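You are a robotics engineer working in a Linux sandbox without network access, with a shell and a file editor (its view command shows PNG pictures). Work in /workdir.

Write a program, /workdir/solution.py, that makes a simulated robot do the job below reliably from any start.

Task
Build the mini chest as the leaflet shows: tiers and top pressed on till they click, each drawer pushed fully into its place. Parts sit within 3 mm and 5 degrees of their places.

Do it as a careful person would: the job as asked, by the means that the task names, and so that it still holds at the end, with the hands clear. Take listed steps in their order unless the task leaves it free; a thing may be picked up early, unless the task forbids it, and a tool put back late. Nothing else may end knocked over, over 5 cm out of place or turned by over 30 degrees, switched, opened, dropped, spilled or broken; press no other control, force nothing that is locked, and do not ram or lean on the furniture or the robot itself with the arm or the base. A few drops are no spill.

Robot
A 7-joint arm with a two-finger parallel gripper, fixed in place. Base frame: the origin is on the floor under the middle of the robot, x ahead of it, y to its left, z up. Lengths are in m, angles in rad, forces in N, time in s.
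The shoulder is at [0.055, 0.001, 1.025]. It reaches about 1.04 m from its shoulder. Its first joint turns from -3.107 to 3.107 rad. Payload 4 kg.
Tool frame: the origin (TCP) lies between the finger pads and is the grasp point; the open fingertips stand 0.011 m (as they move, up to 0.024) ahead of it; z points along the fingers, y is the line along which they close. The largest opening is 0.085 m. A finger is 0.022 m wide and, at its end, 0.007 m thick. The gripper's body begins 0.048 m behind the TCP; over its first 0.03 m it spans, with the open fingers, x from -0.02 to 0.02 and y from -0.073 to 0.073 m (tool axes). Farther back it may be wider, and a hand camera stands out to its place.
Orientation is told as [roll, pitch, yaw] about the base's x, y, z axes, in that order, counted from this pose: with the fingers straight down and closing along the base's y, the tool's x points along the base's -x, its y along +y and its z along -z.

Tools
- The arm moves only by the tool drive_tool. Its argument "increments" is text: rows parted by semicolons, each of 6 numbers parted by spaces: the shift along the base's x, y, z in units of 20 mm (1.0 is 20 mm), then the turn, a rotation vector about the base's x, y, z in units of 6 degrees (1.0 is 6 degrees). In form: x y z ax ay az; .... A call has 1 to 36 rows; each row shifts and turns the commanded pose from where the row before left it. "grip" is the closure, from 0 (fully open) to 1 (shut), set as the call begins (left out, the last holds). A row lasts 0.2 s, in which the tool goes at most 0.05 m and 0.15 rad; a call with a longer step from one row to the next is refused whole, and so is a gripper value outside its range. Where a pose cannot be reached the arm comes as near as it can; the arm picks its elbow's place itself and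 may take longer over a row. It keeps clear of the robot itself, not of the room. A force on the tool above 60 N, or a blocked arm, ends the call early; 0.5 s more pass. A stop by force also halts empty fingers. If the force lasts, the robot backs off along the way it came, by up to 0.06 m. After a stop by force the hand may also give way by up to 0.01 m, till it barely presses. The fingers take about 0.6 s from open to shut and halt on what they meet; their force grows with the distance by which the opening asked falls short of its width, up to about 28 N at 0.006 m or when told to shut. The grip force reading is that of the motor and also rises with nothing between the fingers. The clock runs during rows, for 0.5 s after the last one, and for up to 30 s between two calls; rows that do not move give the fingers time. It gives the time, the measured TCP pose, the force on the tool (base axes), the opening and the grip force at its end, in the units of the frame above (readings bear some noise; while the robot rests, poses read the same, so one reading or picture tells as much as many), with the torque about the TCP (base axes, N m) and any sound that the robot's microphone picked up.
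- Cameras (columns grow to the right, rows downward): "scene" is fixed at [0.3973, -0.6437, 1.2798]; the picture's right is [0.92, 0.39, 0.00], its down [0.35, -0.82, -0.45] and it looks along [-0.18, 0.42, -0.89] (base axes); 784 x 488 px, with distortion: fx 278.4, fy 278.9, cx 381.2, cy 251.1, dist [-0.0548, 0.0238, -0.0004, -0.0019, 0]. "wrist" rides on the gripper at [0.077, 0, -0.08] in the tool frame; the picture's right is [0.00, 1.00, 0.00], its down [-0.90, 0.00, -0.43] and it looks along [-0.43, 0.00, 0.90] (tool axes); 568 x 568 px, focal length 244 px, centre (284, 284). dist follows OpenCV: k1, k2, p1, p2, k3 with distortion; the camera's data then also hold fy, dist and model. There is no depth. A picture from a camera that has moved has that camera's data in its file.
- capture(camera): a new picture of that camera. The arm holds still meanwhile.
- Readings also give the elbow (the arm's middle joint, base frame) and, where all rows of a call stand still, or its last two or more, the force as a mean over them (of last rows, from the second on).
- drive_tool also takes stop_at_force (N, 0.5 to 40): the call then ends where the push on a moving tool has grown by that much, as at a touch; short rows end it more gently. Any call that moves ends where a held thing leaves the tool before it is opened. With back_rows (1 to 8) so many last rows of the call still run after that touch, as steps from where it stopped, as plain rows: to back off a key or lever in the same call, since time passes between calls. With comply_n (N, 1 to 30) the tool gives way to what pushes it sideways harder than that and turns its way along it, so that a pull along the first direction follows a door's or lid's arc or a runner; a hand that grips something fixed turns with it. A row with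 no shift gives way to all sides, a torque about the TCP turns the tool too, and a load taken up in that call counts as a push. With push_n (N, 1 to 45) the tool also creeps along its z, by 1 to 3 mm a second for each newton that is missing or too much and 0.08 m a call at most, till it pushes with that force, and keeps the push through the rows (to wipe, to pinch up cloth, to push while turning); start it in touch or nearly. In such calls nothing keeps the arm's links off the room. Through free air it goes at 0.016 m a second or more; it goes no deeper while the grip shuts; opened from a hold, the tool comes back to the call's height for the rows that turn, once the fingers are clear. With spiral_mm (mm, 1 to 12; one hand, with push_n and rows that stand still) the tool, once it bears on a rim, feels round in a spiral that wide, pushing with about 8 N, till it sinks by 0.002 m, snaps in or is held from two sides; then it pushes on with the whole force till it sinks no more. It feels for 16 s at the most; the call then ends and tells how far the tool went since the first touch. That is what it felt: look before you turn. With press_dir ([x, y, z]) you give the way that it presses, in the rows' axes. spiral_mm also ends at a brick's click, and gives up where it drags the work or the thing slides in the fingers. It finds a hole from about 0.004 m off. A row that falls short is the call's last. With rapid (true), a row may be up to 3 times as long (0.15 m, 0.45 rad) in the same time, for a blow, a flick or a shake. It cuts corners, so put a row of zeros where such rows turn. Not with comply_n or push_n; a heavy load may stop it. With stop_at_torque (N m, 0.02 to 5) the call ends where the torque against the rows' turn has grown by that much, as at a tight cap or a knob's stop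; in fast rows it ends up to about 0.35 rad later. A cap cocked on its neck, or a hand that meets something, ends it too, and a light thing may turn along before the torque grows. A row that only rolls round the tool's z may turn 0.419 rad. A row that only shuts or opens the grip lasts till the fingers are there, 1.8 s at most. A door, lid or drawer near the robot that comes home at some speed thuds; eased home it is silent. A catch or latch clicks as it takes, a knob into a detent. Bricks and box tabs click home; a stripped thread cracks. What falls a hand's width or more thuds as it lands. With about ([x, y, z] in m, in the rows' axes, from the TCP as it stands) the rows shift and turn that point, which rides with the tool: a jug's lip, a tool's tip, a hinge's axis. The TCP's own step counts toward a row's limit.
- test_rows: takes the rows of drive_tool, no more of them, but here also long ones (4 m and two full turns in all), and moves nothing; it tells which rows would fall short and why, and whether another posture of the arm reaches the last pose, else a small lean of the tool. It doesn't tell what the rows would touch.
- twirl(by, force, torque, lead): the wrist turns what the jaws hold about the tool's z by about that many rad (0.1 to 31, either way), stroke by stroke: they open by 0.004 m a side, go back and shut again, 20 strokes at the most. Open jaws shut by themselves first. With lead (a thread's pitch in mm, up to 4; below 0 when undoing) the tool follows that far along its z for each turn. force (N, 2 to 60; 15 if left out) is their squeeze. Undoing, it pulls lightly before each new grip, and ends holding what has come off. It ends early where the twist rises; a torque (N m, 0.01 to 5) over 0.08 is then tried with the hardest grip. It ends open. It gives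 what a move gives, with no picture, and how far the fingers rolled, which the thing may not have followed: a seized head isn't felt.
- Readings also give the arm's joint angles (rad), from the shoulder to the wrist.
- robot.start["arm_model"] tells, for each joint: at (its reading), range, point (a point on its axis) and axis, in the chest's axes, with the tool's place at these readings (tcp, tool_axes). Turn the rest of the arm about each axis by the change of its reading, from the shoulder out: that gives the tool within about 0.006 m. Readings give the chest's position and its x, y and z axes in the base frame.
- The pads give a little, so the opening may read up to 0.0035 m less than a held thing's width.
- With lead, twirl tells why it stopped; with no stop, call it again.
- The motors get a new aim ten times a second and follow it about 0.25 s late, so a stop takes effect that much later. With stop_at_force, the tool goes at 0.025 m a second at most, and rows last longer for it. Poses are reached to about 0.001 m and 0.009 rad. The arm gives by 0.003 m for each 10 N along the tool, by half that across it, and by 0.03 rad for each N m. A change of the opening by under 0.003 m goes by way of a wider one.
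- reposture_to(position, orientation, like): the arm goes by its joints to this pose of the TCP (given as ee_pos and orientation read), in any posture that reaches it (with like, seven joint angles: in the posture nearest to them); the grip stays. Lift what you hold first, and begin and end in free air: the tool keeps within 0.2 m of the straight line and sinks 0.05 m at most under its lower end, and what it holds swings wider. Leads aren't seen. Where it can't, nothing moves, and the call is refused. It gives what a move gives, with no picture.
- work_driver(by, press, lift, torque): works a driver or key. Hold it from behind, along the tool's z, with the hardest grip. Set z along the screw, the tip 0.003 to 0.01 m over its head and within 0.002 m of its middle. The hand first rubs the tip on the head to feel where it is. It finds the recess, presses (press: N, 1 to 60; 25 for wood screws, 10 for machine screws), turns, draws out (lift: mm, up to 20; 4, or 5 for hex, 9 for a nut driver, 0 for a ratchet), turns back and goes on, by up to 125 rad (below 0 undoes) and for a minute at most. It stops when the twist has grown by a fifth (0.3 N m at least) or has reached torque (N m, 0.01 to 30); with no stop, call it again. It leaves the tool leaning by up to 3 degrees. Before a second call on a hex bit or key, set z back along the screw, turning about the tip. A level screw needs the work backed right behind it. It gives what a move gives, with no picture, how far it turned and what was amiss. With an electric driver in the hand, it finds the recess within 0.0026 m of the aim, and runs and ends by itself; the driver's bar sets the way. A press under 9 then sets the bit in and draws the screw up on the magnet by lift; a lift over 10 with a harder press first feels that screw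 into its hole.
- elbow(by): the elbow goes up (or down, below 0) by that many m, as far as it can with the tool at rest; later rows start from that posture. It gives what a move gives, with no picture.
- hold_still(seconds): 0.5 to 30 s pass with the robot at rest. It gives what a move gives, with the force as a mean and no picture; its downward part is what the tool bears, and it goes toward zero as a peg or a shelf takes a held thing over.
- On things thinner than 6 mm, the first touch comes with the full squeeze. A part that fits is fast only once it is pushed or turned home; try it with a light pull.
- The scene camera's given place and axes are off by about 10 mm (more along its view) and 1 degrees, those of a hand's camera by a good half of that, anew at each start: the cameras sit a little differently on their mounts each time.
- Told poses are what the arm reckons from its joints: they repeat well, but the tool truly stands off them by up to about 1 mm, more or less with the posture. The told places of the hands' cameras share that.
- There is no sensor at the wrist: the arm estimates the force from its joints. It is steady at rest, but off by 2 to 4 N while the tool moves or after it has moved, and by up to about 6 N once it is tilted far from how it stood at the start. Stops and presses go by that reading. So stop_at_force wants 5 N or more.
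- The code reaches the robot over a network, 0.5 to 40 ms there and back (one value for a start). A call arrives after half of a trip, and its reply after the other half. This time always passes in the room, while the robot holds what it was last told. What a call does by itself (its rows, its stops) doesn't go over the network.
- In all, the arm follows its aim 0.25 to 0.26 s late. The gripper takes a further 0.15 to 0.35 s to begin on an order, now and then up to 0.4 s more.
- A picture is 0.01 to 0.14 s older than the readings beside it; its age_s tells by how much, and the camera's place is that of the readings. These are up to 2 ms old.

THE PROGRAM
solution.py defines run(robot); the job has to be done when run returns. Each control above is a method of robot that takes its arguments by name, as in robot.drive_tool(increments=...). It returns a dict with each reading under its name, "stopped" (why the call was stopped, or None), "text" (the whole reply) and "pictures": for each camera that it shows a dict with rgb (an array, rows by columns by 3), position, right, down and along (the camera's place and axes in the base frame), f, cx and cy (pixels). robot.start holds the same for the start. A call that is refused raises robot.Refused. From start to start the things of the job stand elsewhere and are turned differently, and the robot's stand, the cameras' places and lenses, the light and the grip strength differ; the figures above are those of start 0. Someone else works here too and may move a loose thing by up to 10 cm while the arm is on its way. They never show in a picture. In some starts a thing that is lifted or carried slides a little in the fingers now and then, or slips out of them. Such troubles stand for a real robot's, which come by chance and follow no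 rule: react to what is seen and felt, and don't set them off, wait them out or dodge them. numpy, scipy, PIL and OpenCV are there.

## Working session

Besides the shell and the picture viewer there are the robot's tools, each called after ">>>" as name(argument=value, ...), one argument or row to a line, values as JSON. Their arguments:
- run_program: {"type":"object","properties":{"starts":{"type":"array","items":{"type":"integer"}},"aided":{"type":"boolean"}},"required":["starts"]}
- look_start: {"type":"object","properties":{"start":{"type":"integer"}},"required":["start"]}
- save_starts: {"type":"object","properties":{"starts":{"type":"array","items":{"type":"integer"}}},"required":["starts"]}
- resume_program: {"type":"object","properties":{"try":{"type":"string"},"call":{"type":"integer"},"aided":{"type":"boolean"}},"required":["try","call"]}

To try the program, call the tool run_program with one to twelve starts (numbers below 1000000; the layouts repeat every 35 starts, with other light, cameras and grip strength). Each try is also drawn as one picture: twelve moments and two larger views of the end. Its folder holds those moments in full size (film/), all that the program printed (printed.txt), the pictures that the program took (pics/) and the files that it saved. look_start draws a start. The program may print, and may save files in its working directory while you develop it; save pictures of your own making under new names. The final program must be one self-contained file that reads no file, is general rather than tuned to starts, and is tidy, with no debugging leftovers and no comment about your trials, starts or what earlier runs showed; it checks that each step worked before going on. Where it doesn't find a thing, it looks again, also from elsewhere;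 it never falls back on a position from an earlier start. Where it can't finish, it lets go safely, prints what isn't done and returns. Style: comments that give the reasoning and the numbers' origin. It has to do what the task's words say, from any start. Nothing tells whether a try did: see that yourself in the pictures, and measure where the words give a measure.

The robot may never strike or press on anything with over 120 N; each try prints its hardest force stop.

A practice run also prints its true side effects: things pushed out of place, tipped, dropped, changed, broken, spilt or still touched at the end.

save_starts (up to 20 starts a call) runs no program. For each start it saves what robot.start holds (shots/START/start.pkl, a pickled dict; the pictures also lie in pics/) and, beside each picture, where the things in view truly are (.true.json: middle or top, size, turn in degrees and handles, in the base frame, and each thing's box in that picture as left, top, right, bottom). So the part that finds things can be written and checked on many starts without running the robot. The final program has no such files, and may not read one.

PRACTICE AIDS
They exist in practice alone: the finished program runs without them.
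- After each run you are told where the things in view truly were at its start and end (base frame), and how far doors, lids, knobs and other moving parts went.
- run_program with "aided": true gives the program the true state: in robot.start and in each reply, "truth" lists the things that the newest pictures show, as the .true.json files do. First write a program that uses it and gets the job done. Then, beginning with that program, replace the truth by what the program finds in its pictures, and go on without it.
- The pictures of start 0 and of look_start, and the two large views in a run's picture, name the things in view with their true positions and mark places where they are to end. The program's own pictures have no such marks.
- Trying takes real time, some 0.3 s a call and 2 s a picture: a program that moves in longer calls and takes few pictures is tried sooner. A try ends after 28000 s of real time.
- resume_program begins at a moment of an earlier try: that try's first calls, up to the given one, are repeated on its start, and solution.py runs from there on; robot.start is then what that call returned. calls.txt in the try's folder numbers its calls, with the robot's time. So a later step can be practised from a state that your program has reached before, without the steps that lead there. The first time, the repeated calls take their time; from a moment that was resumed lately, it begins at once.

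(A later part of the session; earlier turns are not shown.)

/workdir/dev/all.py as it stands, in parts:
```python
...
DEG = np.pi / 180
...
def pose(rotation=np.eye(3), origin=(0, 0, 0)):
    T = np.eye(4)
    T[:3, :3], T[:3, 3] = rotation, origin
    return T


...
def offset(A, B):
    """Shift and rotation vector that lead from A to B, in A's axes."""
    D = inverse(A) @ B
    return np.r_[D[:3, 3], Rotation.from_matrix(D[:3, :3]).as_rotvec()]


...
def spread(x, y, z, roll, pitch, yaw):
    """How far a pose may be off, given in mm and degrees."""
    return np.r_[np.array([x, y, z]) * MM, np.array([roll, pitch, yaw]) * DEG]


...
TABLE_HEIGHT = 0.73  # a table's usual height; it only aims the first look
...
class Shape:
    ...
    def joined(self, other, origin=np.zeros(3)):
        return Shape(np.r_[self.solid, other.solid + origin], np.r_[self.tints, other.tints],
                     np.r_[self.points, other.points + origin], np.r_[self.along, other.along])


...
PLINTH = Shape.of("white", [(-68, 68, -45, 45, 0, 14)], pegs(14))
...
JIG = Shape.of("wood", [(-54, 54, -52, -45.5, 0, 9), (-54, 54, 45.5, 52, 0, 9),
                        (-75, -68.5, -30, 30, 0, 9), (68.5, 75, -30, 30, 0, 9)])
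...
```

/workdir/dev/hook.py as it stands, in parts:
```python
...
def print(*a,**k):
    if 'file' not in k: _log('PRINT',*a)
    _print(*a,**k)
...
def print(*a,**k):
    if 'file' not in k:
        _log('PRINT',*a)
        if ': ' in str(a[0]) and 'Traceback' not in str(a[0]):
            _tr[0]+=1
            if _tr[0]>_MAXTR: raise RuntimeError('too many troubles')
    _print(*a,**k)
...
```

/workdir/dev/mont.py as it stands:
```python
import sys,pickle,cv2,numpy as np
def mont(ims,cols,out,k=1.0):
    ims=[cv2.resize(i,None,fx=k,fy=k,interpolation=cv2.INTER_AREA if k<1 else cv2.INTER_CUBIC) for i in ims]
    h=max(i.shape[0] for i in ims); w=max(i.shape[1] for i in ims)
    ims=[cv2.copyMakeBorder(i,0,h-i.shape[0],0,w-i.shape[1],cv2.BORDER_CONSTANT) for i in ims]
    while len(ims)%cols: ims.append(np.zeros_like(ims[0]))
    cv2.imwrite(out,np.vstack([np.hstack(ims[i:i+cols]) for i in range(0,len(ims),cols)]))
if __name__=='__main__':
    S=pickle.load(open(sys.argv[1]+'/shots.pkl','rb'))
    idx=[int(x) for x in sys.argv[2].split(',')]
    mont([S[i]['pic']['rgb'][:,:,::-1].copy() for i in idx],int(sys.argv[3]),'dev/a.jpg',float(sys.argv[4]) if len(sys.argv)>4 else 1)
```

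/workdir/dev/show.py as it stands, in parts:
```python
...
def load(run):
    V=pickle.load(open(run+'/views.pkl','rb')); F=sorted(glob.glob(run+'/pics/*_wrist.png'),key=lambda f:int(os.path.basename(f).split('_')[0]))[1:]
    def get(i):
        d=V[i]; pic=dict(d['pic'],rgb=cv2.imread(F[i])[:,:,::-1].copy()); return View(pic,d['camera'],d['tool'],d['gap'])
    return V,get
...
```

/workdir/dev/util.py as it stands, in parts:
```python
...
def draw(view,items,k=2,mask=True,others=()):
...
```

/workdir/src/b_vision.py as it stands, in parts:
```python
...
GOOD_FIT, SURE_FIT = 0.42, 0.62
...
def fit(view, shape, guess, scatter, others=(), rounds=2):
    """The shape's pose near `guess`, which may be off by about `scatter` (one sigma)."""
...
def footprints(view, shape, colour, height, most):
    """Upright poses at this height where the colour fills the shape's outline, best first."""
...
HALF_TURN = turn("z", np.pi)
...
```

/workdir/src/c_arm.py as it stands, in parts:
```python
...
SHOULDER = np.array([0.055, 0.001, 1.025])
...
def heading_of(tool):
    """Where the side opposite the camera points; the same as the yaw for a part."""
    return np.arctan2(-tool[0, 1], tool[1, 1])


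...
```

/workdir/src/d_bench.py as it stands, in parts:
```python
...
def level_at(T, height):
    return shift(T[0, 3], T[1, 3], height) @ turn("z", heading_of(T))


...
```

```bash
cd /workdir; cat src/e_job.py
```

```text
# ---------------------------------------------------------------------------
# The job
# ---------------------------------------------------------------------------

HOVER = 55 * MM      # back from a grip: the fingertips clear the parts, and the camera sees them well
STAGING = 15 * MM    # between a drawer and the chest's face while it is lined up
INSERTION = 50 * MM  # more than half a drawer, so that it stays when let go
TOUCH = 9            # N; the force reading drifts by up to 4 N while the arm moves
PUSH_LEAN = 30 * DEG  # keeps the hand's body off the chest while the fingertips are at its face
JOINTS = len(LEAFLET) + 1


def backed_off(tool, distance):
    return within_reach(tool @ shift(z=-distance))


def looking_at(point, heading, lean, distance, aside=0.0):
    """The tool pose that has the point in the middle of what the fingers leave of the picture."""
    return within_reach(shift(*point) @ pointing(heading, lean) @ shift(-77 * MM, aside, 80 * MM - distance))


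def drawn_out(home, gap):
    """A drawer's pose in line with its bay, its back `gap` before the face, midway between floor and rail."""
    return shift(home[0, 3], -HALF_DEPTH - gap - DRAWER_HALF, home[2, 3] + 1 * MM)


class Builder:
    def __init__(self, robot):
        self.robot, self.arm = robot, Arm(robot)
        self.bench = None
        self.grips = {kind: grips_for(kind) for kind in ("tier", "top", "drawer")}
        self.held = self.grip = self.in_hand = None  # the part, the grip, the part's pose in tool axes

    # -- moving about --

    def way_to(self, goal, then=()):
        """A route to the goal from which the poses `then` are in reach too, or None."""
        body = hand_skin(MAX_GAP)
        if self.held:
            body = np.r_[self.grip.skin, apply(self.in_hand, skin(self.held.shape.bounds[None], 12 * MM))]
        for turn_by in self.arm.turns_to(goal):
            if self.bench:
                way = self.bench.route(self.arm.tool, goal, turn_by, body, bool(self.held))
            else:
                way = [within_reach(T) for T in sweep(self.arm.tool, goal, turn_by)]
            if self.arm.can_follow(way, then):
                return way
        return None

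    def travel(self, goal, then=(), opening=None):
        way = self.way_to(goal, then)
        if way is None:
            raise Trouble("the arm finds no way there")
        self.go(*way, opening=opening, rest=2)

    def go(self, *path, **options):
        """A move on which nothing should be met."""
        stopped = self.move(*path, **options)
        if stopped or self.arm.miss(path[-1]) > 8 * MM:
            raise Trouble(f"a move fell short ({stopped})")

    def move(self, *path, **options):
        stopped = self.arm.move(*path, **options)
        self.check_hold()
        return stopped

    def check_hold(self):
        # The pads give by up to 3.5 mm; shut on nothing, the fingers read zero.
        if self.held and self.arm.gap < max(self.grip.width - 6 * MM, 0.8 * MM):
            part, self.held = self.held, None
            part.pose = self.arm.tool @ self.in_hand
            raise Trouble(f"the {part} slipped out of the fingers")

    def straighten(self):
        """Rows cannot undo a contorted posture. The joints can, high up and in front of the board."""
        bearing = bearing_of(self.bench.jig)
        free = shift(*SHOULDER[:2], self.bench.level + 0.35) @ turn("z", bearing) @ shift(0.4)
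        tool = self.arm.tool
        self.arm.move(within_reach(raised(tool, free[2, 3] - tool[2, 3])), pose(tool[:3, :3], free[:3, 3]))
        if self.arm.miss(free) > 0.05:
            raise Trouble("the arm finds no room to straighten")
        self.arm.reposture(free @ pointing(np.pi))

    def look(self):
        view = self.arm.view()
        self.bench.update(view)
        return view

    # -- finding things --

    def board_places(self):
        """Where to look for the plinth: the board as the scene camera sees it, then all around."""
        picture = self.robot.start["pictures"]["scene"]
        grid = level_grid(SHOULDER, 1.0, 0.01)
        blue = View(picture, camera_pose(picture)).plan("board", grid, TABLE_HEIGHT)
        blue *= np.abs(np.linalg.norm(grid - SHOULDER[:2], axis=2) - 0.6) < 0.3
        blue = cv2.GaussianBlur(blue.astype(np.float32), (0, 0), 14)
        x, y = grid[np.unravel_index(blue.argmax(), blue.shape)] - SHOULDER[:2]
        for bearing in np.arctan2(y, x) + np.array([0, 25, -25, 55, -55, 85, -85]) * DEG:
            yield bearing, np.r_[SHOULDER[:2] + 0.57 * np.array([np.cos(bearing), np.sin(bearing)]), TABLE_HEIGHT]

    def find_plinth(self):
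        shape = PLINTH.joined(JIG)
        for bearing, point in self.board_places():
            try:
                self.travel(looking_at(point, bearing + np.pi, 0, 0.4), opening=MAX_GAP)
            except Trouble:
                continue
            view = self.arm.view()
            fits = [fit(view, shape, guess, spread(5, 5, 10, 1, 1, 5))
                    for height in TABLE_HEIGHT + np.array([0, -0.03, 0.03])
                    for guess in footprints(view, PLINTH, "white", height, 5)]
            fits = [found for found in fits if found.quality > GOOD_FIT and found.visible > 0.8]
            if fits:
                plinth = max(fits, key=lambda found: found.quality).pose
                # Its front is the long side towards the robot.
                plinth = plinth if plinth[:2, 1] @ (plinth[:3, 3] - SHOULDER)[:2] > 0 else plinth @ HALF_TURN
                return view, level_at(plinth, plinth[2, 3])
        raise Trouble("the plinth is nowhere to be seen")

    def calibrate(self):
        """The camera is up to a centimetre off its told place; five views of the plinth tell where it is.

        They differ in heading, lean, distance and place in the picture, as otherwise an
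        error of the mount could pass for one of the plinth.
        """
        self.bench = None
        first, plinth = self.find_plinth()
        self.bench = Bench(plinth)
        views = [first]
        for heading, lean, distance, aside in ((-70, 0, 0.19, 0.11), (0, -25, 0.22, 0),
                                               (70, 0, 0.19, -0.11), (150, 25, 0.2, 0)):
            heading = bearing_of(plinth) + np.pi + heading * DEG
            self.travel(looking_at(plinth[:3, 3], heading, lean * DEG, distance, aside))
            views.append(self.arm.view())
        fits = [fit(view, PLINTH.joined(JIG), plinth, spread(8, 8, 8, 1.2, 1.2, 1.5)) for view in views]
        if min(found.quality for found in fits) < GOOD_FIT - 0.1:
            raise Trouble("the plinth does not show well enough to calibrate the camera")
        poses = [found.pose for found in fits]
        mount, plinth, miss = calibrate(views, poses, self.arm.mount, plinth)
        if miss > 0.5:
            raise Trouble("the views of the plinth do not agree")
        self.arm.mount, self.bench = mount, Bench(plinth)
        for view in views:
            self.bench.update(view)

    def look_down(self, x, y, height, heading=0.0):
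        """A look at a point of the board, if the arm gets there."""
        jig = self.bench.jig
        goal = looking_at(apply(jig, np.array([x, y, 0])), heading_of(jig) - np.pi / 2 + heading, 0, height)
        way = self.way_to(goal)
        if way:
            self.go(*way, opening=MAX_GAP, rest=2)
            self.look()

    def survey(self):
        """Looks until all loose parts are known: where each was last, along the board, then from aside."""
        for part in self.bench.loose:
            if not part.sure and part.pose is not None:
                self.look_down(*apply(inverse(self.bench.jig), part.pose[:3, 3])[:2], 0.3)
        looks = [(x, -0.04, 0.33, np.pi / 2) for x in (0.32, 0.1, -0.14, -0.36)]
        looks += [(x, y, 0.27) for y, side in ((0.07, 1), (-0.15, -1)) for x in side * np.linspace(-0.4, 0.4, 4)]
        for look in looks:
            if all(part.sure for part in self.bench.loose):
                return
            self.look_down(*look)

    # -- taking and putting down --

    def ranked(self, part, T, grips):
        """Those of the grips that reach the part at pose T and leave room, as (cost, grip), best first."""
        obstacles, ranks = self.bench.obstacles(part), []
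        for grip in grips:
            tool = T @ grip.pose
            if in_reach(tool):
                room = clearance(apply(tool, grip.skin), obstacles[2:])
                if room > 3 * MM and clearance(apply(tool, grip.skin), obstacles[:2]) > MM:
                    stretch = max(0, np.linalg.norm(wrist_of(tool)) - 0.675)
                    strain = max(0, abs(twist_of(tool)) - 150 * DEG)
                    ranks.append((abs(grip.lean) + 10 * stretch + strain + 50 * max(0, 10 * MM - room)
                                  + 0.3 * (not grip.final) + 0.5 * grip.failures, grip))
        return sorted(ranks, key=lambda entry: entry[0])

    def choices(self, parts, grips):
        ranks = [(cost, part, grip) for part in parts if part.sure
                 for cost, grip in self.ranked(part, part.pose, grips)]
        return [(part, grip) for _, part, grip in sorted(ranks, key=lambda entry: entry[0])]

    def approach(self, part, grip):
        tool = part.pose @ grip.pose
        return self.way_to(backed_off(tool, HOVER), [tool])

    def take(self, part, grip, way):
        """Follows the way to above the part, measures it from there and grips it."""
        self.go(*way, opening=MAX_GAP, rest=2)
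        expected, part.sharpness = part.pose, 0.0
        if self.look() is not part.seen_in or not part.sure:
            part.sure = False
            raise Trouble(f"the {part} is not where it was")
        if part.kind == "top" and expected[:3, 0] @ part.pose[:3, 0] < 0:
            part.pose = part.pose @ HALF_TURN
        moved = offset(expected, part.pose)
        if np.linalg.norm(moved[:3]) > 15 * MM or np.linalg.norm(moved[3:]) > 12 * DEG \
                or not self.ranked(part, part.pose, [grip]):
            raise Trouble(f"the {part} lies otherwise than it seemed")
        tool = part.pose @ grip.pose
        ready = backed_off(tool, 45 * MM)
        self.go(ready, opening=grip.opening, rest=3)
        self.move(tool, stop_at_force=TOUCH)
        if self.arm.miss(tool) > 4 * MM:
            grip.failures += 1
            self.arm.move(ready)
            raise Trouble(f"the fingers met something on the way to the {part}")
        self.arm.set_fingers(0)
        if not max(grip.width - 5 * MM, 0.8 * MM) < self.arm.gap < grip.width + 3 * MM:
            grip.failures += 1
            self.arm.set_fingers(grip.opening)
            self.arm.move(ready)
            raise Trouble(f"the fingers did not close on the {part}")
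        self.held, self.grip, self.in_hand = part, grip, inverse(self.arm.tool) @ part.pose
        part.sure = False

    def carrying(self, T):
        """The tool pose that has the held part at T."""
        return T @ inverse(self.in_hand)

    def measure_held(self, view):
        for scatter in (CLOSE, spread(8, 8, 8, 12, 12, 5)):
            found = fit(view, self.held.shape, view.tool @ self.in_hand, scatter)
            if found.quality > GOOD_FIT:
                self.in_hand = inverse(view.tool) @ found.pose
                return
        raise Trouble(f"the {self.held} does not show in the fingers as it should")

    def let_go(self):
        part, self.held = self.held, None
        self.arm.set_fingers(self.grip.opening)
        return part

    def put_down(self, spot):
        self.travel(within_reach(self.carrying(raised(spot, 30 * MM))), [self.carrying(spot)])
        self.measure_held(self.arm.view())
        self.go(self.carrying(raised(spot, 15 * MM)))
        self.move(self.carrying(raised(spot, -0.5 * MM)), stop_at_force=6)
        part = self.let_go()
        part.pose, part.sure, part.sharpness = spot, True, 0.0
        self.go(backed_off(self.arm.tool, 45 * MM))

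    def spot_for(self, part, grip, spots, finals):
        """The first of the spots where this grip can leave the part, and one of `finals` take it."""
        for spot in spots:
            if in_reach(spot @ grip.pose) and abs(twist_of(spot @ grip.pose)) < 165 * DEG:
                handy = [final for final in finals if in_reach(spot @ final.pose)
                         and abs(twist_of(spot @ final.pose)) < 165 * DEG]
                if (handy or not finals) and self.ranked(part, spot, [grip]) \
                        and (not finals or any(self.ranked(part, spot, [final]) for final in handy)):
                    return spot
        return None

    def relocate(self, parts, finals):
        """Moves one of the parts to a place where one of the grips `finals` can take it."""
        spots = {}
        for part, grip in self.choices(parts, self.grips[parts[0].kind])[:25]:
            if part not in spots:
                spots[part] = self.bench.spots(part)
            spot = self.spot_for(part, grip, spots[part], finals)
            way = None if spot is None else self.approach(part, grip)
            if way:
                self.take(part, grip, way)
                self.put_down(spot)
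                return
        raise Trouble(f"no grip reaches the {parts[0]}")

    def final_grips(self, kind, places):
        """The grips that can hold such a part at all the poses `places` at the chest."""
        fixtures = self.bench.fixtures()
        return [grip for grip in self.grips[kind] if grip.final and all(
            in_reach(T @ grip.pose) and clearance(apply(T @ grip.pose, grip.skin), fixtures) > 2 * MM for T in places)]

    def fetch(self, kind, colour, places):
        """Takes such a part with a grip that also serves at the poses `places`."""
        parts = [part for part in self.bench.loose if (part.kind, part.colour) == (kind, colour)]
        finals = self.final_grips(kind, places)
        for _ in range(3):
            if not any(part.sure for part in parts):
                raise Trouble(f"no {colour} {kind} is to be seen")
            for part, grip in self.choices(parts, finals):
                if grip not in finals:
                    continue
                if not self.way_to(places[0] @ grip.pose, [T @ grip.pose for T in places[1:]]):
                    finals.remove(grip)
                    continue
                way = self.approach(part, grip)
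                if way:
                    return self.take(part, grip, way)
            if not finals:
                break
            self.relocate(parts, finals)
        raise Trouble(f"the {colour} {kind} cannot be taken so that it can be built in")

    # -- tiers and top --

    def measure_chest(self, view, scatter=spread(1.5, 1.2, 1.2, 0.15, 0.15, 0.4)):
        others = [(part.shape.solid, self.bench.chest @ home) for part, home in self.bench.drawers]
        others += [(JIG.solid, self.bench.jig), *self.bench.hiders()[1:]]
        if self.held:
            others.append((self.held.shape.solid, view.tool @ self.in_hand))
        return fit(view, self.bench.built, self.bench.chest, scatter, others)

    def track_chest(self, view):
        """The plinth has play in its jig, and the arm's own error differs with its posture."""
        found = self.measure_chest(view)
        if found.quality > GOOD_FIT:
            self.bench.chest = found.pose

    def click_on(self, seat):
        """Lines the held part up with the pegs, lowers it onto them and presses till it clicks."""
        def tool(height, aside=np.eye(4)):
            return self.carrying(self.bench.chest @ aside @ raised(seat, height))

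        snaps = self.arm.snaps
        # The holes leave the pegs less than a millimetre, so later tries feel around by that much.
        for x, y in ((0, 0), (0, 0), (1, 0), (-1, 0), (0, 1), (0, -1)):
            aside = shift(x * MM, y * MM)
            self.travel(tool(PEG_HEIGHT + 12 * MM), [tool(0)])
            view = self.arm.view()
            self.measure_held(view)
            self.track_chest(view)
            # On the pegs the part comes to rest 1 mm high, and some 5 N take it the rest of the way.
            for height in (PEG_HEIGHT + 6 * MM, PEG_HEIGHT + 2 * MM, 1 * MM):
                self.move(tool(height, aside), step=4 * MM)
            if self.arm.miss(tool(1 * MM, aside)) < 2.5 * MM:
                for depth in (6 * MM, 10 * MM):
                    if self.arm.snaps == snaps:
                        self.arm.press(depth)
            if self.arm.snaps > snaps:
                return
            self.move(raised(self.arm.tool, 20 * MM))
        raise Trouble(f"the {self.held} does not click on")

    def stack(self, kind, colour):
        bench = self.bench
        seat = shift(z=bench.height)
        self.fetch(kind, colour, [bench.chest @ raised(seat, PEG_HEIGHT + gap) for gap in (12 * MM, 0)])
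        self.click_on(seat)
        part = self.let_go()
        bench.loose.remove(part)
        bench.built = bench.built.joined(part.shape, seat[:3, 3])
        bench.height += TIER_HEIGHT
        self.arm.move(backed_off(self.arm.tool, 45 * MM))

    # -- drawers --

    def look_at_chest(self):
        """From the front and above, the hand leaning as it does with a drawer."""
        chest = self.bench.chest
        self.travel(within_reach(chest @ shift(0, -0.1, 0.2) @ pointing(np.pi / 2, 22 * DEG)), opening=MAX_GAP)
        view = self.look()
        self.track_chest(view)
        return view

    def clear_lane(self, home):
        """Moves aside the loose parts that lie in the way to this bay."""
        lane = LANES * (0.6, 1, 1) + home[:3, 3] * (1, 0, 1) - (0, 0, 8 * MM)
        for _ in range(len(self.bench.loose) + 1):
            inside = [part for part in self.bench.placed() if clearance(
                apply(part.pose, skin(part.shape.bounds[None], 6 * MM)), [(self.bench.chest, lane)]) < 0]
            if not inside:
                return
            self.relocate(inside, [grip for grip in self.grips["drawer"] if grip.final and grip.lean > 20 * DEG])
        raise Trouble("the way to the bay stays blocked")

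    def depth_in_bay(self, drawer, chest):
        """How far the back of a drawer at this pose is behind the chest's face."""
        return apply(inverse(chest) @ drawer, np.array([0, DRAWER_HALF, 15 * MM]))[1] + HALF_DEPTH

    def withdraw(self, distance):
        self.arm.move(shift(*-distance * self.bench.chest[:3, 1]) @ self.arm.tool, step=10 * MM)

    def enter(self, home):
        """Lines the held drawer up with its bay and puts it half in."""
        def tool(gap, aside=np.eye(4)):
            return self.carrying(self.bench.chest @ aside @ drawn_out(home, gap))

        self.travel(raised(tool(STAGING), 20 * MM), [tool(STAGING), tool(-INSERTION)])
        self.go(tool(STAGING), stop_at_force=TOUCH)
        for x, z in ((0, 0), (0, 0), (0.8, 0), (-0.8, 0), (0, 0.8), (0, -0.8)):
            aside = shift(x * MM, 0, z * MM)
            view = self.arm.view()
            self.measure_held(view)
            self.track_chest(view)
            for gap in (9, 6, 3):
                self.move(tool(gap * MM, aside), step=10 * MM)
            # A drawer that misses tilts the chest before it is felt, so a picture has to tell.
            self.move(tool(-6 * MM, aside), stop_at_force=6, step=2 * MM)
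            view = self.arm.view()
            self.measure_held(view)
            chest = self.measure_chest(view, spread(1, 2, 2, 3, 0.5, 1)).pose
            if self.depth_in_bay(view.tool @ self.in_hand, chest) > 3 * MM:
                self.move(tool(-INSERTION, aside), stop_at_force=TOUCH, step=5 * MM)
                if self.arm.miss(tool(-INSERTION, aside)) < 6 * MM:
                    return
            self.withdraw(self.depth_in_bay(self.arm.tool @ self.in_hand, self.bench.chest) + STAGING)
        raise Trouble(f"the {self.held} does not go into its bay")

    def insert(self, home, colour):
        bench = self.bench
        self.clear_lane(home)
        self.fetch("drawer", colour, [bench.chest @ drawn_out(home, gap) for gap in (STAGING, -INSERTION)])
        part = self.held
        try:
            self.enter(home)
        except Trouble:
            # Whatever comes next starts upwards, so the hand first has to come out of the bay.
            there = offset(bench.chest @ home, self.arm.tool @ self.in_hand)
            depth = self.depth_in_bay(self.arm.tool @ self.in_hand, bench.chest)
            if np.abs(there[[0, 2]]).max() > 10 * MM or depth < 0:
                raise
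            self.withdraw(depth + STAGING)
            if self.held:
                raise
        bench.loose.remove(part)
        bench.drawers.append((part, home))
        if self.held:
            self.let_go()
            self.push_home(home, self.grip.lean, home[1, 3] - drawn_out(home, -INSERTION)[1, 3], 1.5 * MM)

    def fingertip_at(self, point, lean=PUSH_LEAN):
        """The tool pose that has the leading edge of the shut fingers at this point of the chest."""
        return self.bench.chest @ shift(*point) @ pointing(np.pi / 2, lean) @ shift(11 * MM, 0, -tip_ahead(0))

    def push_home(self, home, lean, out, beyond):
        """Pushes the knob with shut fingers, from `out` before its place to `beyond` it."""
        def tool(y):
            return self.fingertip_at(home[:3, 3] + KNOB + (0, y, 0), lean)

        self.go(tool(-out - 8 * MM), step=15 * MM)
        self.arm.set_fingers(0)
        if not self.move(tool(-4 * MM), stop_at_force=TOUCH, step=5 * MM):
            self.move(tool(beyond), stop_at_force=6, step=1.5 * MM)
        self.withdraw(20 * MM)

    def standing_out(self, view, part, home):
        """How far a drawer stands out of its place; infinite if its edges do not show."""
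        chest = self.bench.chest
        others = [(self.bench.built.solid, chest)]
        fits = [fit(view, part.shape, chest @ home @ shift(y=-out), spread(0.7, 4, 0.7, 0.5, 0.5, 0.5), others)
                for out in np.array([0, 10, 20, 30, 40]) * MM]
        found = max(fits, key=lambda found: found.quality)
        return -offset(chest @ home, found.pose)[1] if found.quality > GOOD_FIT else np.inf

    def close(self, part, home, view):
        """Checks in the view that the drawer is home, and pushes again if not. Returns the last view."""
        bench = self.bench
        for beyond in (2.5 * MM, 3.5 * MM, None):
            if filling(view, part.shape, bench.chest @ home, [(bench.built.solid, bench.chest)]) < 0.5:
                bench.drawers = [entry for entry in bench.drawers if entry[0] is not part]
                bench.loose.append(part)
                raise Trouble(f"the {part} is not in its bay")
            out = self.standing_out(view, part, home)
            if out < 2 * MM:
                return view
            if beyond:
                out = min(out, 2 * DRAWER_HALF)
                self.travel(self.fingertip_at(home[:3, 3] + KNOB - (0, out + 12 * MM, 0)), opening=0)
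                self.push_home(home, PUSH_LEAN, out, beyond)
                view = self.look_at_chest()
        raise Trouble(f"the {part} does not go fully home")

    def fill(self, row, side, colour):
        home = shift(side * BAY_X, DRAWER_HOME, PLINTH_HEIGHT + row * TIER_HEIGHT + BAY_FLOOR)
        if not any(np.allclose(home, place) for _, place in self.bench.drawers):
            self.insert(home, colour)
        self.close(*self.bench.drawers[-1], self.look_at_chest())

    def finish(self):
        """Presses again where a joint may have let go, then checks all drawers once more.

        A joint clicks only when its own part is pressed: the top on its divider, a tier
        through the knob of a drawer.
        """
        bench = self.bench
        # Where the fingers' leading edge is when their slanted end touches.
        points = [np.array([0, 15 * MM, bench.built.bounds[1, 2] + 11 * MM])]
        points += [home[:3, 3] + KNOB + (0, 7 * MM, 10 * MM) for _, home in bench.drawers[::-2]]
        for point in points:
            if self.arm.snaps - self.arm.pops < JOINTS:
                before = self.fingertip_at(np.array([point[0], -80 * MM, point[2] + 5 * MM]))
                self.travel(before, opening=0)
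                self.go(self.fingertip_at(point + (0, 0, 5 * MM)), self.fingertip_at(point), step=10 * MM)
                self.arm.press(5 * MM)
                self.go(self.fingertip_at(point + (0, 0, 5 * MM)), before, step=10 * MM)
        view = self.look_at_chest()
        for part, home in bench.drawers:
            view = self.close(part, home, view)
        if self.arm.snaps - self.arm.pops < JOINTS:
            raise Trouble("a joint was heard to let go and does not click again")

    # -- the whole --

    def recover(self, thorough):
        """Puts down what the hand holds, finds what is lost, and if `thorough` sees all parts anew."""
        if self.held:
            self.held.pose = self.arm.tool @ self.in_hand
            spot = self.spot_for(self.held, self.grip, self.bench.spots(self.held), [])
            if spot is None:
                raise Trouble(f"there is no place to put the {self.held} down")
            self.put_down(spot)
        if self.arm.contorted:
            self.straighten()
        if thorough:
            for part in self.bench.loose:
                part.sure = False
        self.survey()

    def persist(self, name, step, *arguments):
        for attempt in range(12):
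            try:
                if self.bench and step != self.calibrate:
                    self.recover(thorough=attempt % 4 == 3)
                step(*arguments)
                return True
            except (Trouble, self.robot.Refused) as trouble:
                print(f"{name}: {trouble}")
        return False

    def build(self):
        steps = [("finding the plinth", self.calibrate)]
        steps += [(f"{row[0]} tier", self.stack, "tier", row[0]) for row in LEAFLET]
        steps += [("top", self.stack, "top", "white"), ("look at the chest", self.look_at_chest)]
        steps += [(f"{('left', 'right')[side > 0]} drawer of row {row + 1}", self.fill, row, side, colour)
                  for row in range(3) for side, colour in zip((-1, 1), LEAFLET[row][1:])]
        steps.append(("last check", self.finish))
        for done, step in enumerate(steps):
            if not self.persist(*step):
                print("Not done:", ", ".join(name for name, *_ in steps[done:]))
                return
        print("The chest is built.")


def run(robot):
    Builder(robot).build()
```

```bash
cd /workdir; cat dev/hook.py; cat dev/build.sh; cat dev/show.py; cat dev/util.py; ls runs | tail -20; ls runs/024_start9
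```

```text
# ======================= development hook =======================
import pickle as _pk, time as _tm, traceback as _tb
_LOG=open('log.txt','w'); _V=[]; _B=[None]
def _log(*a):
    b=_B[0]; print('%6.1f'%(b.arm.reading.get('time',0) if b else 0),*a,file=_LOG); _LOG.flush()
def _p(T,ref=None):
    b=_B[0]
    if ref is None: ref=b.bench.jig if b.bench else np.eye(4)
    D=inverse(ref)@T; e=Rotation.from_matrix(D[:3,:3]).as_euler('xyz',degrees=True)
    return '(%.1f %.1f %.1f | %.1f %.1f %.1f)'%(*(D[:3,3]*1000),*e)
_print=print
def print(*a,**k):
    if 'file' not in k: _log('PRINT',*a)
    _print(*a,**k)
_view=Arm.view
def _v(self):
    v=_view(self); v.index=len(_V); _V.append(dict(tool=v.tool,gap=v.gap,camera=v.camera,fits=[],pic={k:x for k,x in v.picture.items() if k!='rgb'})); _log('view',v.index); return v
Arm.view=_v
_H=[]; _li=Arm._listen
def _l(self,reply):
    if reply.get('heard'): _H.append(str(reply['heard'])); _log('HEARD',reply['heard'])
    return _li(self,reply)
Arm._listen=_l
_mv=Arm.move
def _m(self,*path,**o):
    t=_tm.time(); _H.clear(); r=_mv(self,*path,**o); R=self.reading
    b=_B[0]; ref=b.bench.jig[:3,:3] if b.bench else np.eye(3)
    _log('  move',len(path),{k:(round(v,4) if isinstance(v,float) else v) for k,v in o.items()},'at',np.round((ref.T@(self.tool[:3,3]-(b.bench.jig[:3,3] if b.bench else 0)))*1000,1),'err',np.round(ref.T@(self.tool[:3,3]-path[-1][:3,3])*1000,1),'F',np.round(ref.T@np.array(R['ft_force']),1),'gap',R['finger_gap'],'q',np.round(R['joint angles'],1)[[2,4,5,6]],' '.join(_H).upper(),(r or '')[:70],'%.1fs'%(_tm.time()-t))
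    return r
Arm.move=_m
_cf=Arm.can_follow
def _c(self,path,then=()):
    t=_tm.time(); r=_cf(self,path,then); _log('  test',r,'%.1fs'%(_tm.time()-t)); return r
Arm.can_follow=_c
def _wrap(cls,name,after=None,before=None):
    f=getattr(cls,name)
    def g(self,*a,**k):
        if before: before(self,*a,**k)
        r=f(self,*a,**k)
        if after: after(self,r,*a,**k)
        return r
    setattr(cls,name,g)
def _rec(view,tag,shape,f):
    if hasattr(view,'index'): _V[view.index]['fits'].append((tag,(shape.solid,shape.tints,shape.points,shape.along),f.pose,f.quality))
_wrap(Bench,'_measure',lambda s,r,view,part,g,sc:(_log('    meas',part,'q %.2f vis %.2f fill %.2f'%(r.quality,r.visible,filling(view,part.shape,r.pose,s.hiders(part))),_p(r.pose,s.jig),'search' if sc is ROUGH else ''),_rec(view,str(part),part.shape,r)))
_wrap(Builder,'take',before=lambda s,part,grip,way:_log('TAKE',part,_p(part.pose),'grip w',round(grip.width*1000),'lean',round(grip.lean/DEG),'final',grip.final))
_wrap(Builder,'put_down',before=lambda s,spot:_log('PUT',s.held,_p(spot)))
_fit=fit; _last=[None]
def fit(*a,**k):
    _last[0]=r=_fit(*a,**k); return r
_wrap(Builder,'measure_held',lambda s,r,view:(_log('    held q %.2f vis %.2f'%_last[0][1:],_p(s.in_hand,inverse(s.grip.pose)),'in chest',_p(view.tool@s.in_hand,s.bench.chest)),_rec(view,'held',s.held.shape,_last[0])))
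_wrap(Builder,'measure_chest',lambda s,r,view,*a:(_log('    chest q %.2f vis %.2f'%r[1:],_p(r.pose)),_rec(view,'chest',s.bench.built,r)))
_wrap(Builder,'standing_out',lambda s,r,view,part,home:_log('OUT',part,round(r*1000,1),'fill %.2f'%filling(view,part.shape,s.bench.chest@home,[(s.bench.built.solid,s.bench.chest)])))
_wrap(Arm,'reposture',lambda s,r,g:_log('REPOSTURE',s.reading['joint angles'],s.reading['stopped'],round(s.miss(g)*1000)))
_wrap(Arm,'press',before=lambda s,d:_log('PRESS',d))
_wrap(Builder,'calibrate',lambda s,r:_log('CAL',_p(s.bench.jig,np.eye(4)),_p(s.arm.mount,_M0[0])))
_wrap(Builder,'persist',before=lambda s,name,*a:_log('STEP',name,'cpu %.0f wall %.0f'%(_tm.process_time(),_tm.time()-_T0)))
_tr=[0]; _MAXTR=10
def print(*a,**k):
    if 'file' not in k:
        _log('PRINT',*a)
        if ': ' in str(a[0]) and 'Traceback' not in str(a[0]):
            _tr[0]+=1
            if _tr[0]>_MAXTR: raise RuntimeError('too many troubles')
    _print(*a,**k)
np.set_printoptions(suppress=True)
_M0=[None]; _T0=_tm.time()
def run(robot):
    b=_B[0]=Builder(robot); _M0[0]=b.arm.mount
    try: b.build()
    except Exception as e: _log(_tb.format_exc()); _print('EXC',repr(e))
    _log('JOINTS',b.arm.snaps,b.arm.pops); _print('joints',b.arm.snaps,b.arm.pops)
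    _log('END cpu %.0f wall %.0f'%(_tm.process_time(),_tm.time()-_T0))
    _pk.dump(_V,open('views.pkl','wb'))
#!/bin/bash
cd /workdir; if [ "$1" = final ]; then cat src/*.py > solution.py; else cat src/*.py dev/hook.py $2 > solution.py; fi; python3 -m py_compile solution.py && wc -l solution.py
# usage: show.py RUN i,j,k cols scale
exec(open('/workdir/dev/util.py').read())
def load(run):
    V=pickle.load(open(run+'/views.pkl','rb')); F=sorted(glob.glob(run+'/pics/*_wrist.png'),key=lambda f:int(os.path.basename(f).split('_')[0]))[1:]
    def get(i):
        d=V[i]; pic=dict(d['pic'],rgb=cv2.imread(F[i])[:,:,::-1].copy()); return View(pic,d['camera'],d['tool'],d['gap'])
    return V,get
if __name__=='__main__':
    run=glob.glob('/workdir/runs/'+sys.argv[1]+'*')[0]; V,get=load(run); ims=[]; k=float(sys.argv[4]) if len(sys.argv)>4 else 1
    for i in map(int,sys.argv[2].split(',')):
        v=get(i); fits=V[i]['fits'] if len(sys.argv)<6 else []
        hid=lambda tag:[(s[0],T) for t,s,T,q in fits if t!=tag and t in('held','chest')]
        im=draw(v,[(Shape(*s),T,'%.2f'%q,hid(t)) for t,s,T,q in fits if q>.3],max(k,1),mask=False); cv2.putText(im,str(i),(5,25),0,.9,(0,0,255),2); ims.append(im)
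    mont(ims,int(sys.argv[3]),'/workdir/dev/a.jpg',min(k,1))
import sys,pickle,json,time,glob,os
sys.path.insert(0,'/workdir/dev')
exec(compile(''.join(open(f).read() for f in sorted(glob.glob('/workdir/src/*.py'))),'/workdir/dev/all.py','exec'))
open('/workdir/dev/all.py','w').write(''.join(open(f).read() for f in sorted(glob.glob('/workdir/src/*.py'))))
from mont import mont
def toolof(ee,o): return shift(*ee)@turn('xyz',o)@FINGERS_DOWN
def draw(view,items,k=2,mask=True,others=()):
    im=cv2.resize(view.picture['rgb'][:,:,::-1],None,fx=k,fy=k,interpolation=cv2.INTER_CUBIC)
    if mask:
        c,_=cv2.findContours(cv2.resize(view.covered,None,fx=k,fy=k),cv2.RETR_LIST,cv2.CHAIN_APPROX_NONE); cv2.drawContours(im,c,-1,(255,255,0),1)
    for shape,T,label,*o in items:
        e=Edges(view,shape,T,o[0] if o else (),3); f,w=e.nearest(1.)
        for u,q in zip(e.pixels,w): cv2.circle(im,tuple(((u*k+(k-1)/2)*16).astype(int)),14,(0,255,0) if q>.5 else (0,255,255) if q>.2 else (0,0,255),-1,cv2.LINE_AA,4)
        u=np.clip(view.pixels(T[None,:3,3])[0]*k,-1e4,1e4); cv2.putText(im,label,(int(u[0])-20,int(u[1])),0,.5,(255,0,0),2)
    return im
def truth(s):
    T={}
    for c in ('scene','wrist'):
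        for i,x in enumerate(json.load(open(f'/workdir/shots/{s}/pics/000_{c}.true.json'))['things']): T[(x['name'],tuple(x['centre']))]=x
    return list(T.values())
016_start4
017_start4
018_start4
019_start4
020_start4
021_start4
022_start5
023_start6
024_start10
024_start11
024_start12
024_start13
024_start14
024_start15
024_start16
024_start2
024_start5
024_start7
024_start8
024_start9
calls.txt
film
film.png
log.txt
pics
printed.txt
solution.py
views.pkl
```

```bash
cd /workdir; for s in 9 11; do echo == $s; cut -c1-200 runs/024_start$s/log.txt | grep -v "^ *move" | tail -30; done
```

```text
== 9
  File "solution.py", line 1480, in persist
    step(*arguments)
    ~~~~^^^^^^^^^^^^
  File "solution.py", line 1542, in g
    r=f(self,*a,**k)
  File "solution.py", line 1097, in calibrate
    raise Trouble("the plinth does not show well enough to calibrate the camera")
<run_path>.Trouble: the plinth does not show well enough to calibrate the camera

During handling of the above exception, another exception occurred:

Traceback (most recent call last):
  File "solution.py", line 1573, in run
    try: b.build()
         ~~~~~~~^^
  File "solution.py", line 1494, in build
    if not self.persist(*step):
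           ~~~~~~~~~~~~^^^^^^^
  File "solution.py", line 1542, in g
    r=f(self,*a,**k)
  File "solution.py", line 1483, in persist
    print(f"{name}: {trouble}")
    ~~~~~^^^^^^^^^^^^^^^^^^^^^^
  File "solution.py", line 1567, in print
    if _tr[0]>_MAXTR: raise RuntimeError('too many troubles')
                      ^^^^^^^^^^^^^^^^^^^^^^^^^^^^^^^^^^^^^^^
RuntimeError: too many troubles

 277.9 JOINTS 0 0
 277.9 END cpu 26 wall 348
== 11
    self.insert(home, colour)
    ~~~~~~~~~~~^^^^^^^^^^^^^^
  File "solution.py", line 1368, in insert
    self.fetch("drawer", colour, [bench.chest @ drawn_out(home, gap) for gap in (STAGING, -INSERTION)])
    ~~~~~~~~~~^^^^^^^^^^^^^^^^^^^^^^^^^^^^^^^^^^^^^^^^^^^^^^^^^^^^^^^^^^^^^^^^^^^^^^^^^^^^^^^^^^^^^^^^^
  File "solution.py", line 1258, in fetch
    raise Trouble(f"the {colour} {kind} cannot be taken so that it can be built in")
<run_path>.Trouble: the yellow drawer cannot be taken so that it can be built in

During handling of the above exception, another exception occurred:

Traceback (most recent call last):
  File "solution.py", line 1573, in run
    try: b.build()
         ~~~~~~~^^
  File "solution.py", line 1494, in build
    if not self.persist(*step):
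           ~~~~~~~~~~~~^^^^^^^
  File "solution.py", line 1542, in g
    r=f(self,*a,**k)
  File "solution.py", line 1483, in persist
    print(f"{name}: {trouble}")
    ~~~~~^^^^^^^^^^^^^^^^^^^^^^
  File "solution.py", line 1567, in print
    if _tr[0]>_MAXTR: raise RuntimeError('too many troubles')
                      ^^^^^^^^^^^^^^^^^^^^^^^^^^^^^^^^^^^^^^^
RuntimeError: too many troubles

 246.1 JOINTS 4 0
 246.1 END cpu 27 wall 356
```

```bash
cd /workdir; cut -c1-220 runs/024_start9/log.txt | head -40; python3 dev/show.py 024_start9 0,1,2,3,4 3 0.8
```

```text
   0.0 STEP finding the plinth cpu 1 wall 1
   0.0   test True 0.6s
   5.2   move 18 {'opening': 0.085, 'rest': 2} at [ 323.2 -413.1 1049.4] err [-1.1 -1.2 -0.6] F [ 0.2 -0.1 -0.5] gap 0.0853 q [-0.4  0.2  1.4 -0.1]   3.1s
   5.2 view 0
   5.2   test True 1.2s
  10.7   move 14 {'opening': None, 'rest': 2} at [ -55.3 -122.6  109.2] err [ 0.5 -0.5 -0.8] F [0.8 1.5 0.3] gap 0.0853 q [-0.1  0.1  0.9 -1.3]   3.0s
  10.7 view 1
  10.7   test True 0.2s
  15.1   move 17 {'opening': None, 'rest': 2} at [ -20.8 -126.5   94.8] err [0.6 0.6 0.5] F [ 1.2  1.1 -0.3] gap 0.0853 q [-0.2  0.7  0.1 -0.7]   3.0s
  15.1 view 2
  15.1   test True 0.3s
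  19.6   move 17 {'opening': None, 'rest': 2} at [  12.5 -134.2  110.8] err [-0.1 -0.5  0.8] F [ 0.1  1.6 -1. ] gap 0.0853 q [-0.9  0.8  1.1  0.7]   2.9s
  19.6 view 3
  19.6   test True 0.2s
  24.4   move 19 {'opening': None, 'rest': 2} at [ 12.   13.9 141. ] err [-0.2 -0.8 -0.3] F [0.6 0.7 0.2] gap 0.0853 q [-1.   1.3  1.1  1.7]   3.3s
  24.4 view 4
  24.4 PRINT finding the plinth: the plinth does not show well enough to calibrate the camera
  24.4   test True 0.5s
  30.9   move 25 {'opening': 0.085, 'rest': 2} at [ 325.4 -412.8 1050.3] err [ 1.1 -0.9  0.3] F [ 0.9 -0.9 -0.7] gap 0.0853 q [-0.8  0.4  1.5 -0.3]   5.0s
  30.9 view 5
  30.9   test True 1.2s
  36.2   move 14 {'opening': None, 'rest': 2} at [ -55.4 -122.1  109.7] err [ 0.5  0.  -0.3] F [1.3 1.5 1.2] gap 0.0853 q [-0.4  0.3  1.  -1.5]   2.6s
  36.2 view 6
  36.2   test True 0.2s
  40.7   move 17 {'opening': None, 'rest': 2} at [ -21.2 -126.5   94.6] err [0.3 0.7 0.3] F [-0.8  0.8 -0.6] gap 0.0853 q [-0.4  1.   0.2 -1. ]   3.1s
  40.7 view 7
  40.7   test True 0.3s
  45.1   move 17 {'opening': None, 'rest': 2} at [  13.1 -133.   109.9] err [ 0.5  0.7 -0.1] F [-0.8  1.1 -0.1] gap 0.0853 q [-1.1  0.9  1.2  0.6]   3.1s
  45.1 view 8
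  45.1   test True 0.2s
  50.0   move 19 {'opening': None, 'rest': 2} at [ 11.6  14.9 141.2] err [-0.5  0.2 -0.1] F [ 2.1 -0.1 -1.6] gap 0.0853 q [-1.1  1.4  1.2  1.7]   3.4s
  50.0 view 9
  50.0 PRINT finding the plinth: the plinth does not show well enough to calibrate the camera
  50.0   test True 0.5s
  56.4   move 25 {'opening': 0.085, 'rest': 2} at [ 324.7 -411.5 1050.2] err [0.4 0.4 0.2] F [ 1.9 -1.8 -1.3] gap 0.0853 q [-1.   0.5  1.5 -0.4]   4.6s
  56.4 view 10
  56.4   test True 1.0s
  61.6   move 14 {'opening': None, 'rest': 2} at [ -56.3 -122.6  110.6] err [-0.5 -0.5  0.6] F [ 0.1  1.3 -0.6] gap 0.0853 q [-0.6  0.4  1.  -1.6]   2.6s
  61.6 view 11
  61.6   test True 0.2s
```

View /workdir/dev/a.jpg

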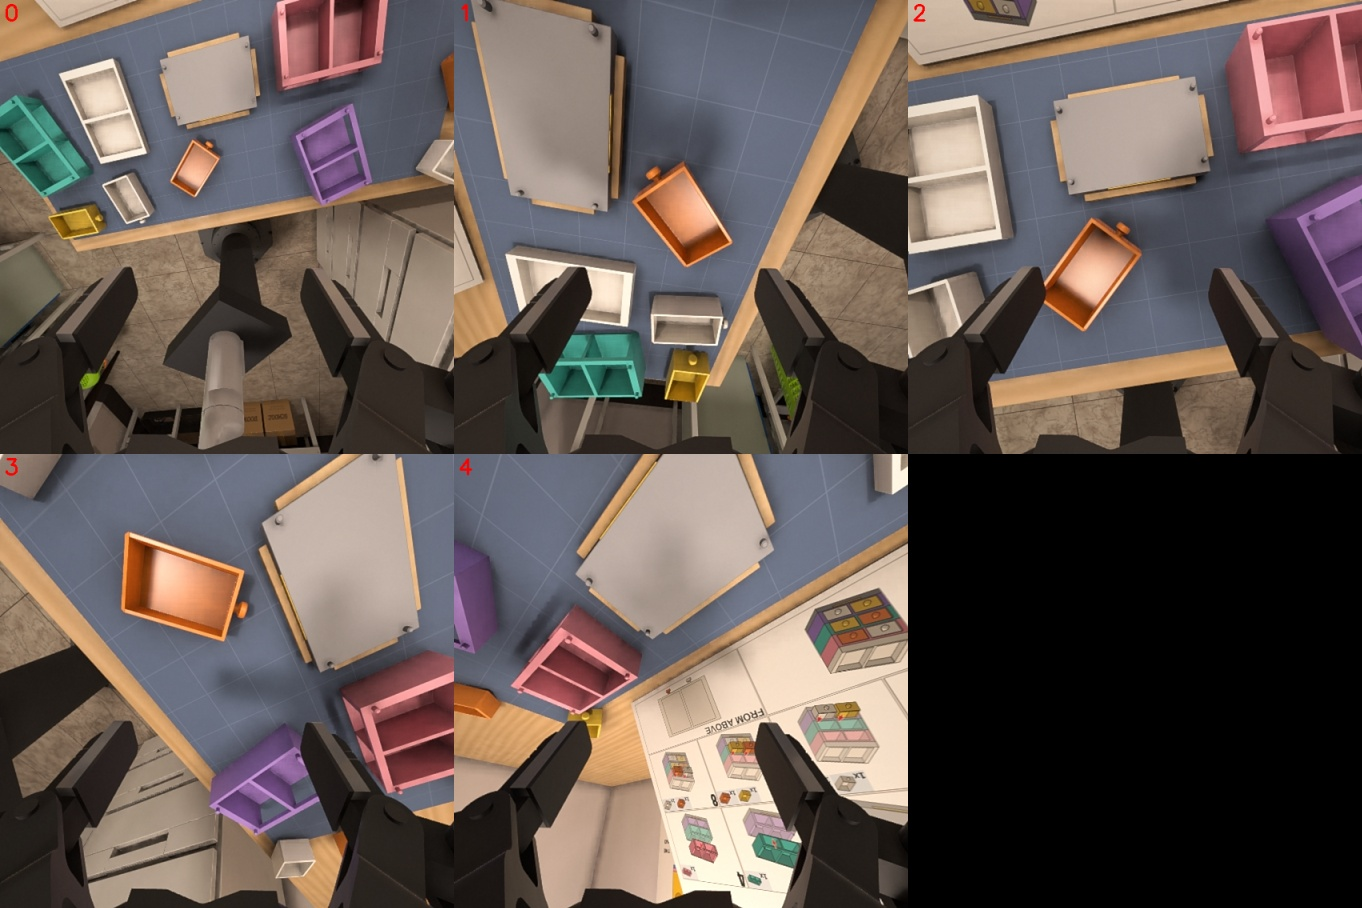

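```bash
cd /workdir; cat > dev/t9.py <<'E'
import sys; sys.argv=['x']; __name__='m'
exec(open('/workdir/dev/show.py').read())
V,get=load('/workdir/runs/024_start9')
views=[get(i) for i in range(5)]
view=views[0]; shape=PLINTH.joined(JIG)
fits = [fit(view, shape, guess, spread(5, 5, 10, 1, 1, 5)) for height in TABLE_HEIGHT + np.array([0, -0.03, 0.03]) for guess in footprints(view, PLINTH, "white", height, 5)]
for f in fits: print(np.round(f.pose[:3,3],3), round(heading_of(f.pose)/DEG), '%.2f %.2f'%f[1:])
fits = [found for found in fits if found.quality > GOOD_FIT and found.visible > 0.8]
plinth = max(fits, key=lambda found: found.quality).pose
plinth = plinth if plinth[:2, 1] @ (plinth[:3, 3] - SHOULDER)[:2] > 0 else plinth @ HALF_TURN
plinth=level_at(plinth, plinth[2, 3])
fits = [fit(view, PLINTH.joined(JIG), plinth, spread(8, 8, 8, 1.2, 1.2, 1.5)) for view in views]
for f in fits: print(np.round(offset(plinth,f.pose)*np.r_[1e3,1e3,1e3,57,57,57],1), '%.2f %.2f'%f[1:])
mont([draw(v,[(shape,f.pose,'%.2f'%f.quality),(shape,plinth,'')][:1],1) for v,f in zip(views,fits)],3,'/workdir/dev/a.jpg',0.8)
E
python3 dev/t9.py; python3 -c "
import json
for x in json.load(open('shots/9/pics/000_scene.true.json'))['things']: print(x['name'],x['centre'],x.get('turn'))"
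```

```text
[ 0.554 -0.385  0.729] 135 0.24 1.00
[ 0.427 -0.522  0.744] 45 0.66 1.00
[ 0.643 -0.101  0.735] 98 0.12 0.79
[ 0.458 -0.241  0.746] 143 0.17 1.00
[ 0.469 -0.028  0.728] 91 0.14 0.68
[ 0.466 -0.231  0.722] 144 0.17 1.00
[ 0.583 -0.377  0.694] 135 0.18 1.00
[ 0.673 -0.096  0.693] 99 0.12 0.84
[ 0.435 -0.517  0.703] 45 0.41 1.00
[ 0.474 -0.001  0.708] 83 0.15 0.61
[ 0.549 -0.389  0.744] 135 0.26 1.00
[ 0.427 -0.522  0.744] 45 0.66 1.00
[ 0.62  -0.129  0.77 ] 99 0.12 0.77
[-0.024 -0.558  0.752] 48 0.11 0.95
[ 0.467 -0.061  0.755] 82 0.14 0.67
[ 0.  -0.   0.1  0.6 -0.2  0. ] 0.66 1.00
[ 7.7 -6.1 -2.7 -0.1 -0.6 -0.2] 0.51 0.93
[-4.2 -6.2  1.2 -0.2 -0.6 -0.3] 0.53 1.00
[-12.7  -8.5  -0.6   0.1  -0.6  -0.4] 0.52 0.95
[-5.3 13.2 18.6  0.9 -0.9  0.6] 0.15 1.00
little yellow drawer [0.272, -0.807, 0.744] None
little white drawer [0.453, -0.262, 0.744] None
little orange drawer [0.377, -0.392, 0.744] None
little yellow drawer [0.527, -0.159, 0.744] None
little white drawer [-0.007, -0.651, 0.742] None
little orange drawer [0.087, -0.742, 0.742] None
purple drawer tier [0.185, -0.536, 0.752] None
teal drawer tier [0.622, -0.264, 0.752] None
pink drawer tier [0.31, -0.645, 0.752] None
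trinket top [0.543, -0.38, 0.738] None
blue project board [0.378, -0.47, 0.729] None
drawer plinth [0.421, -0.512, 0.739] None
```

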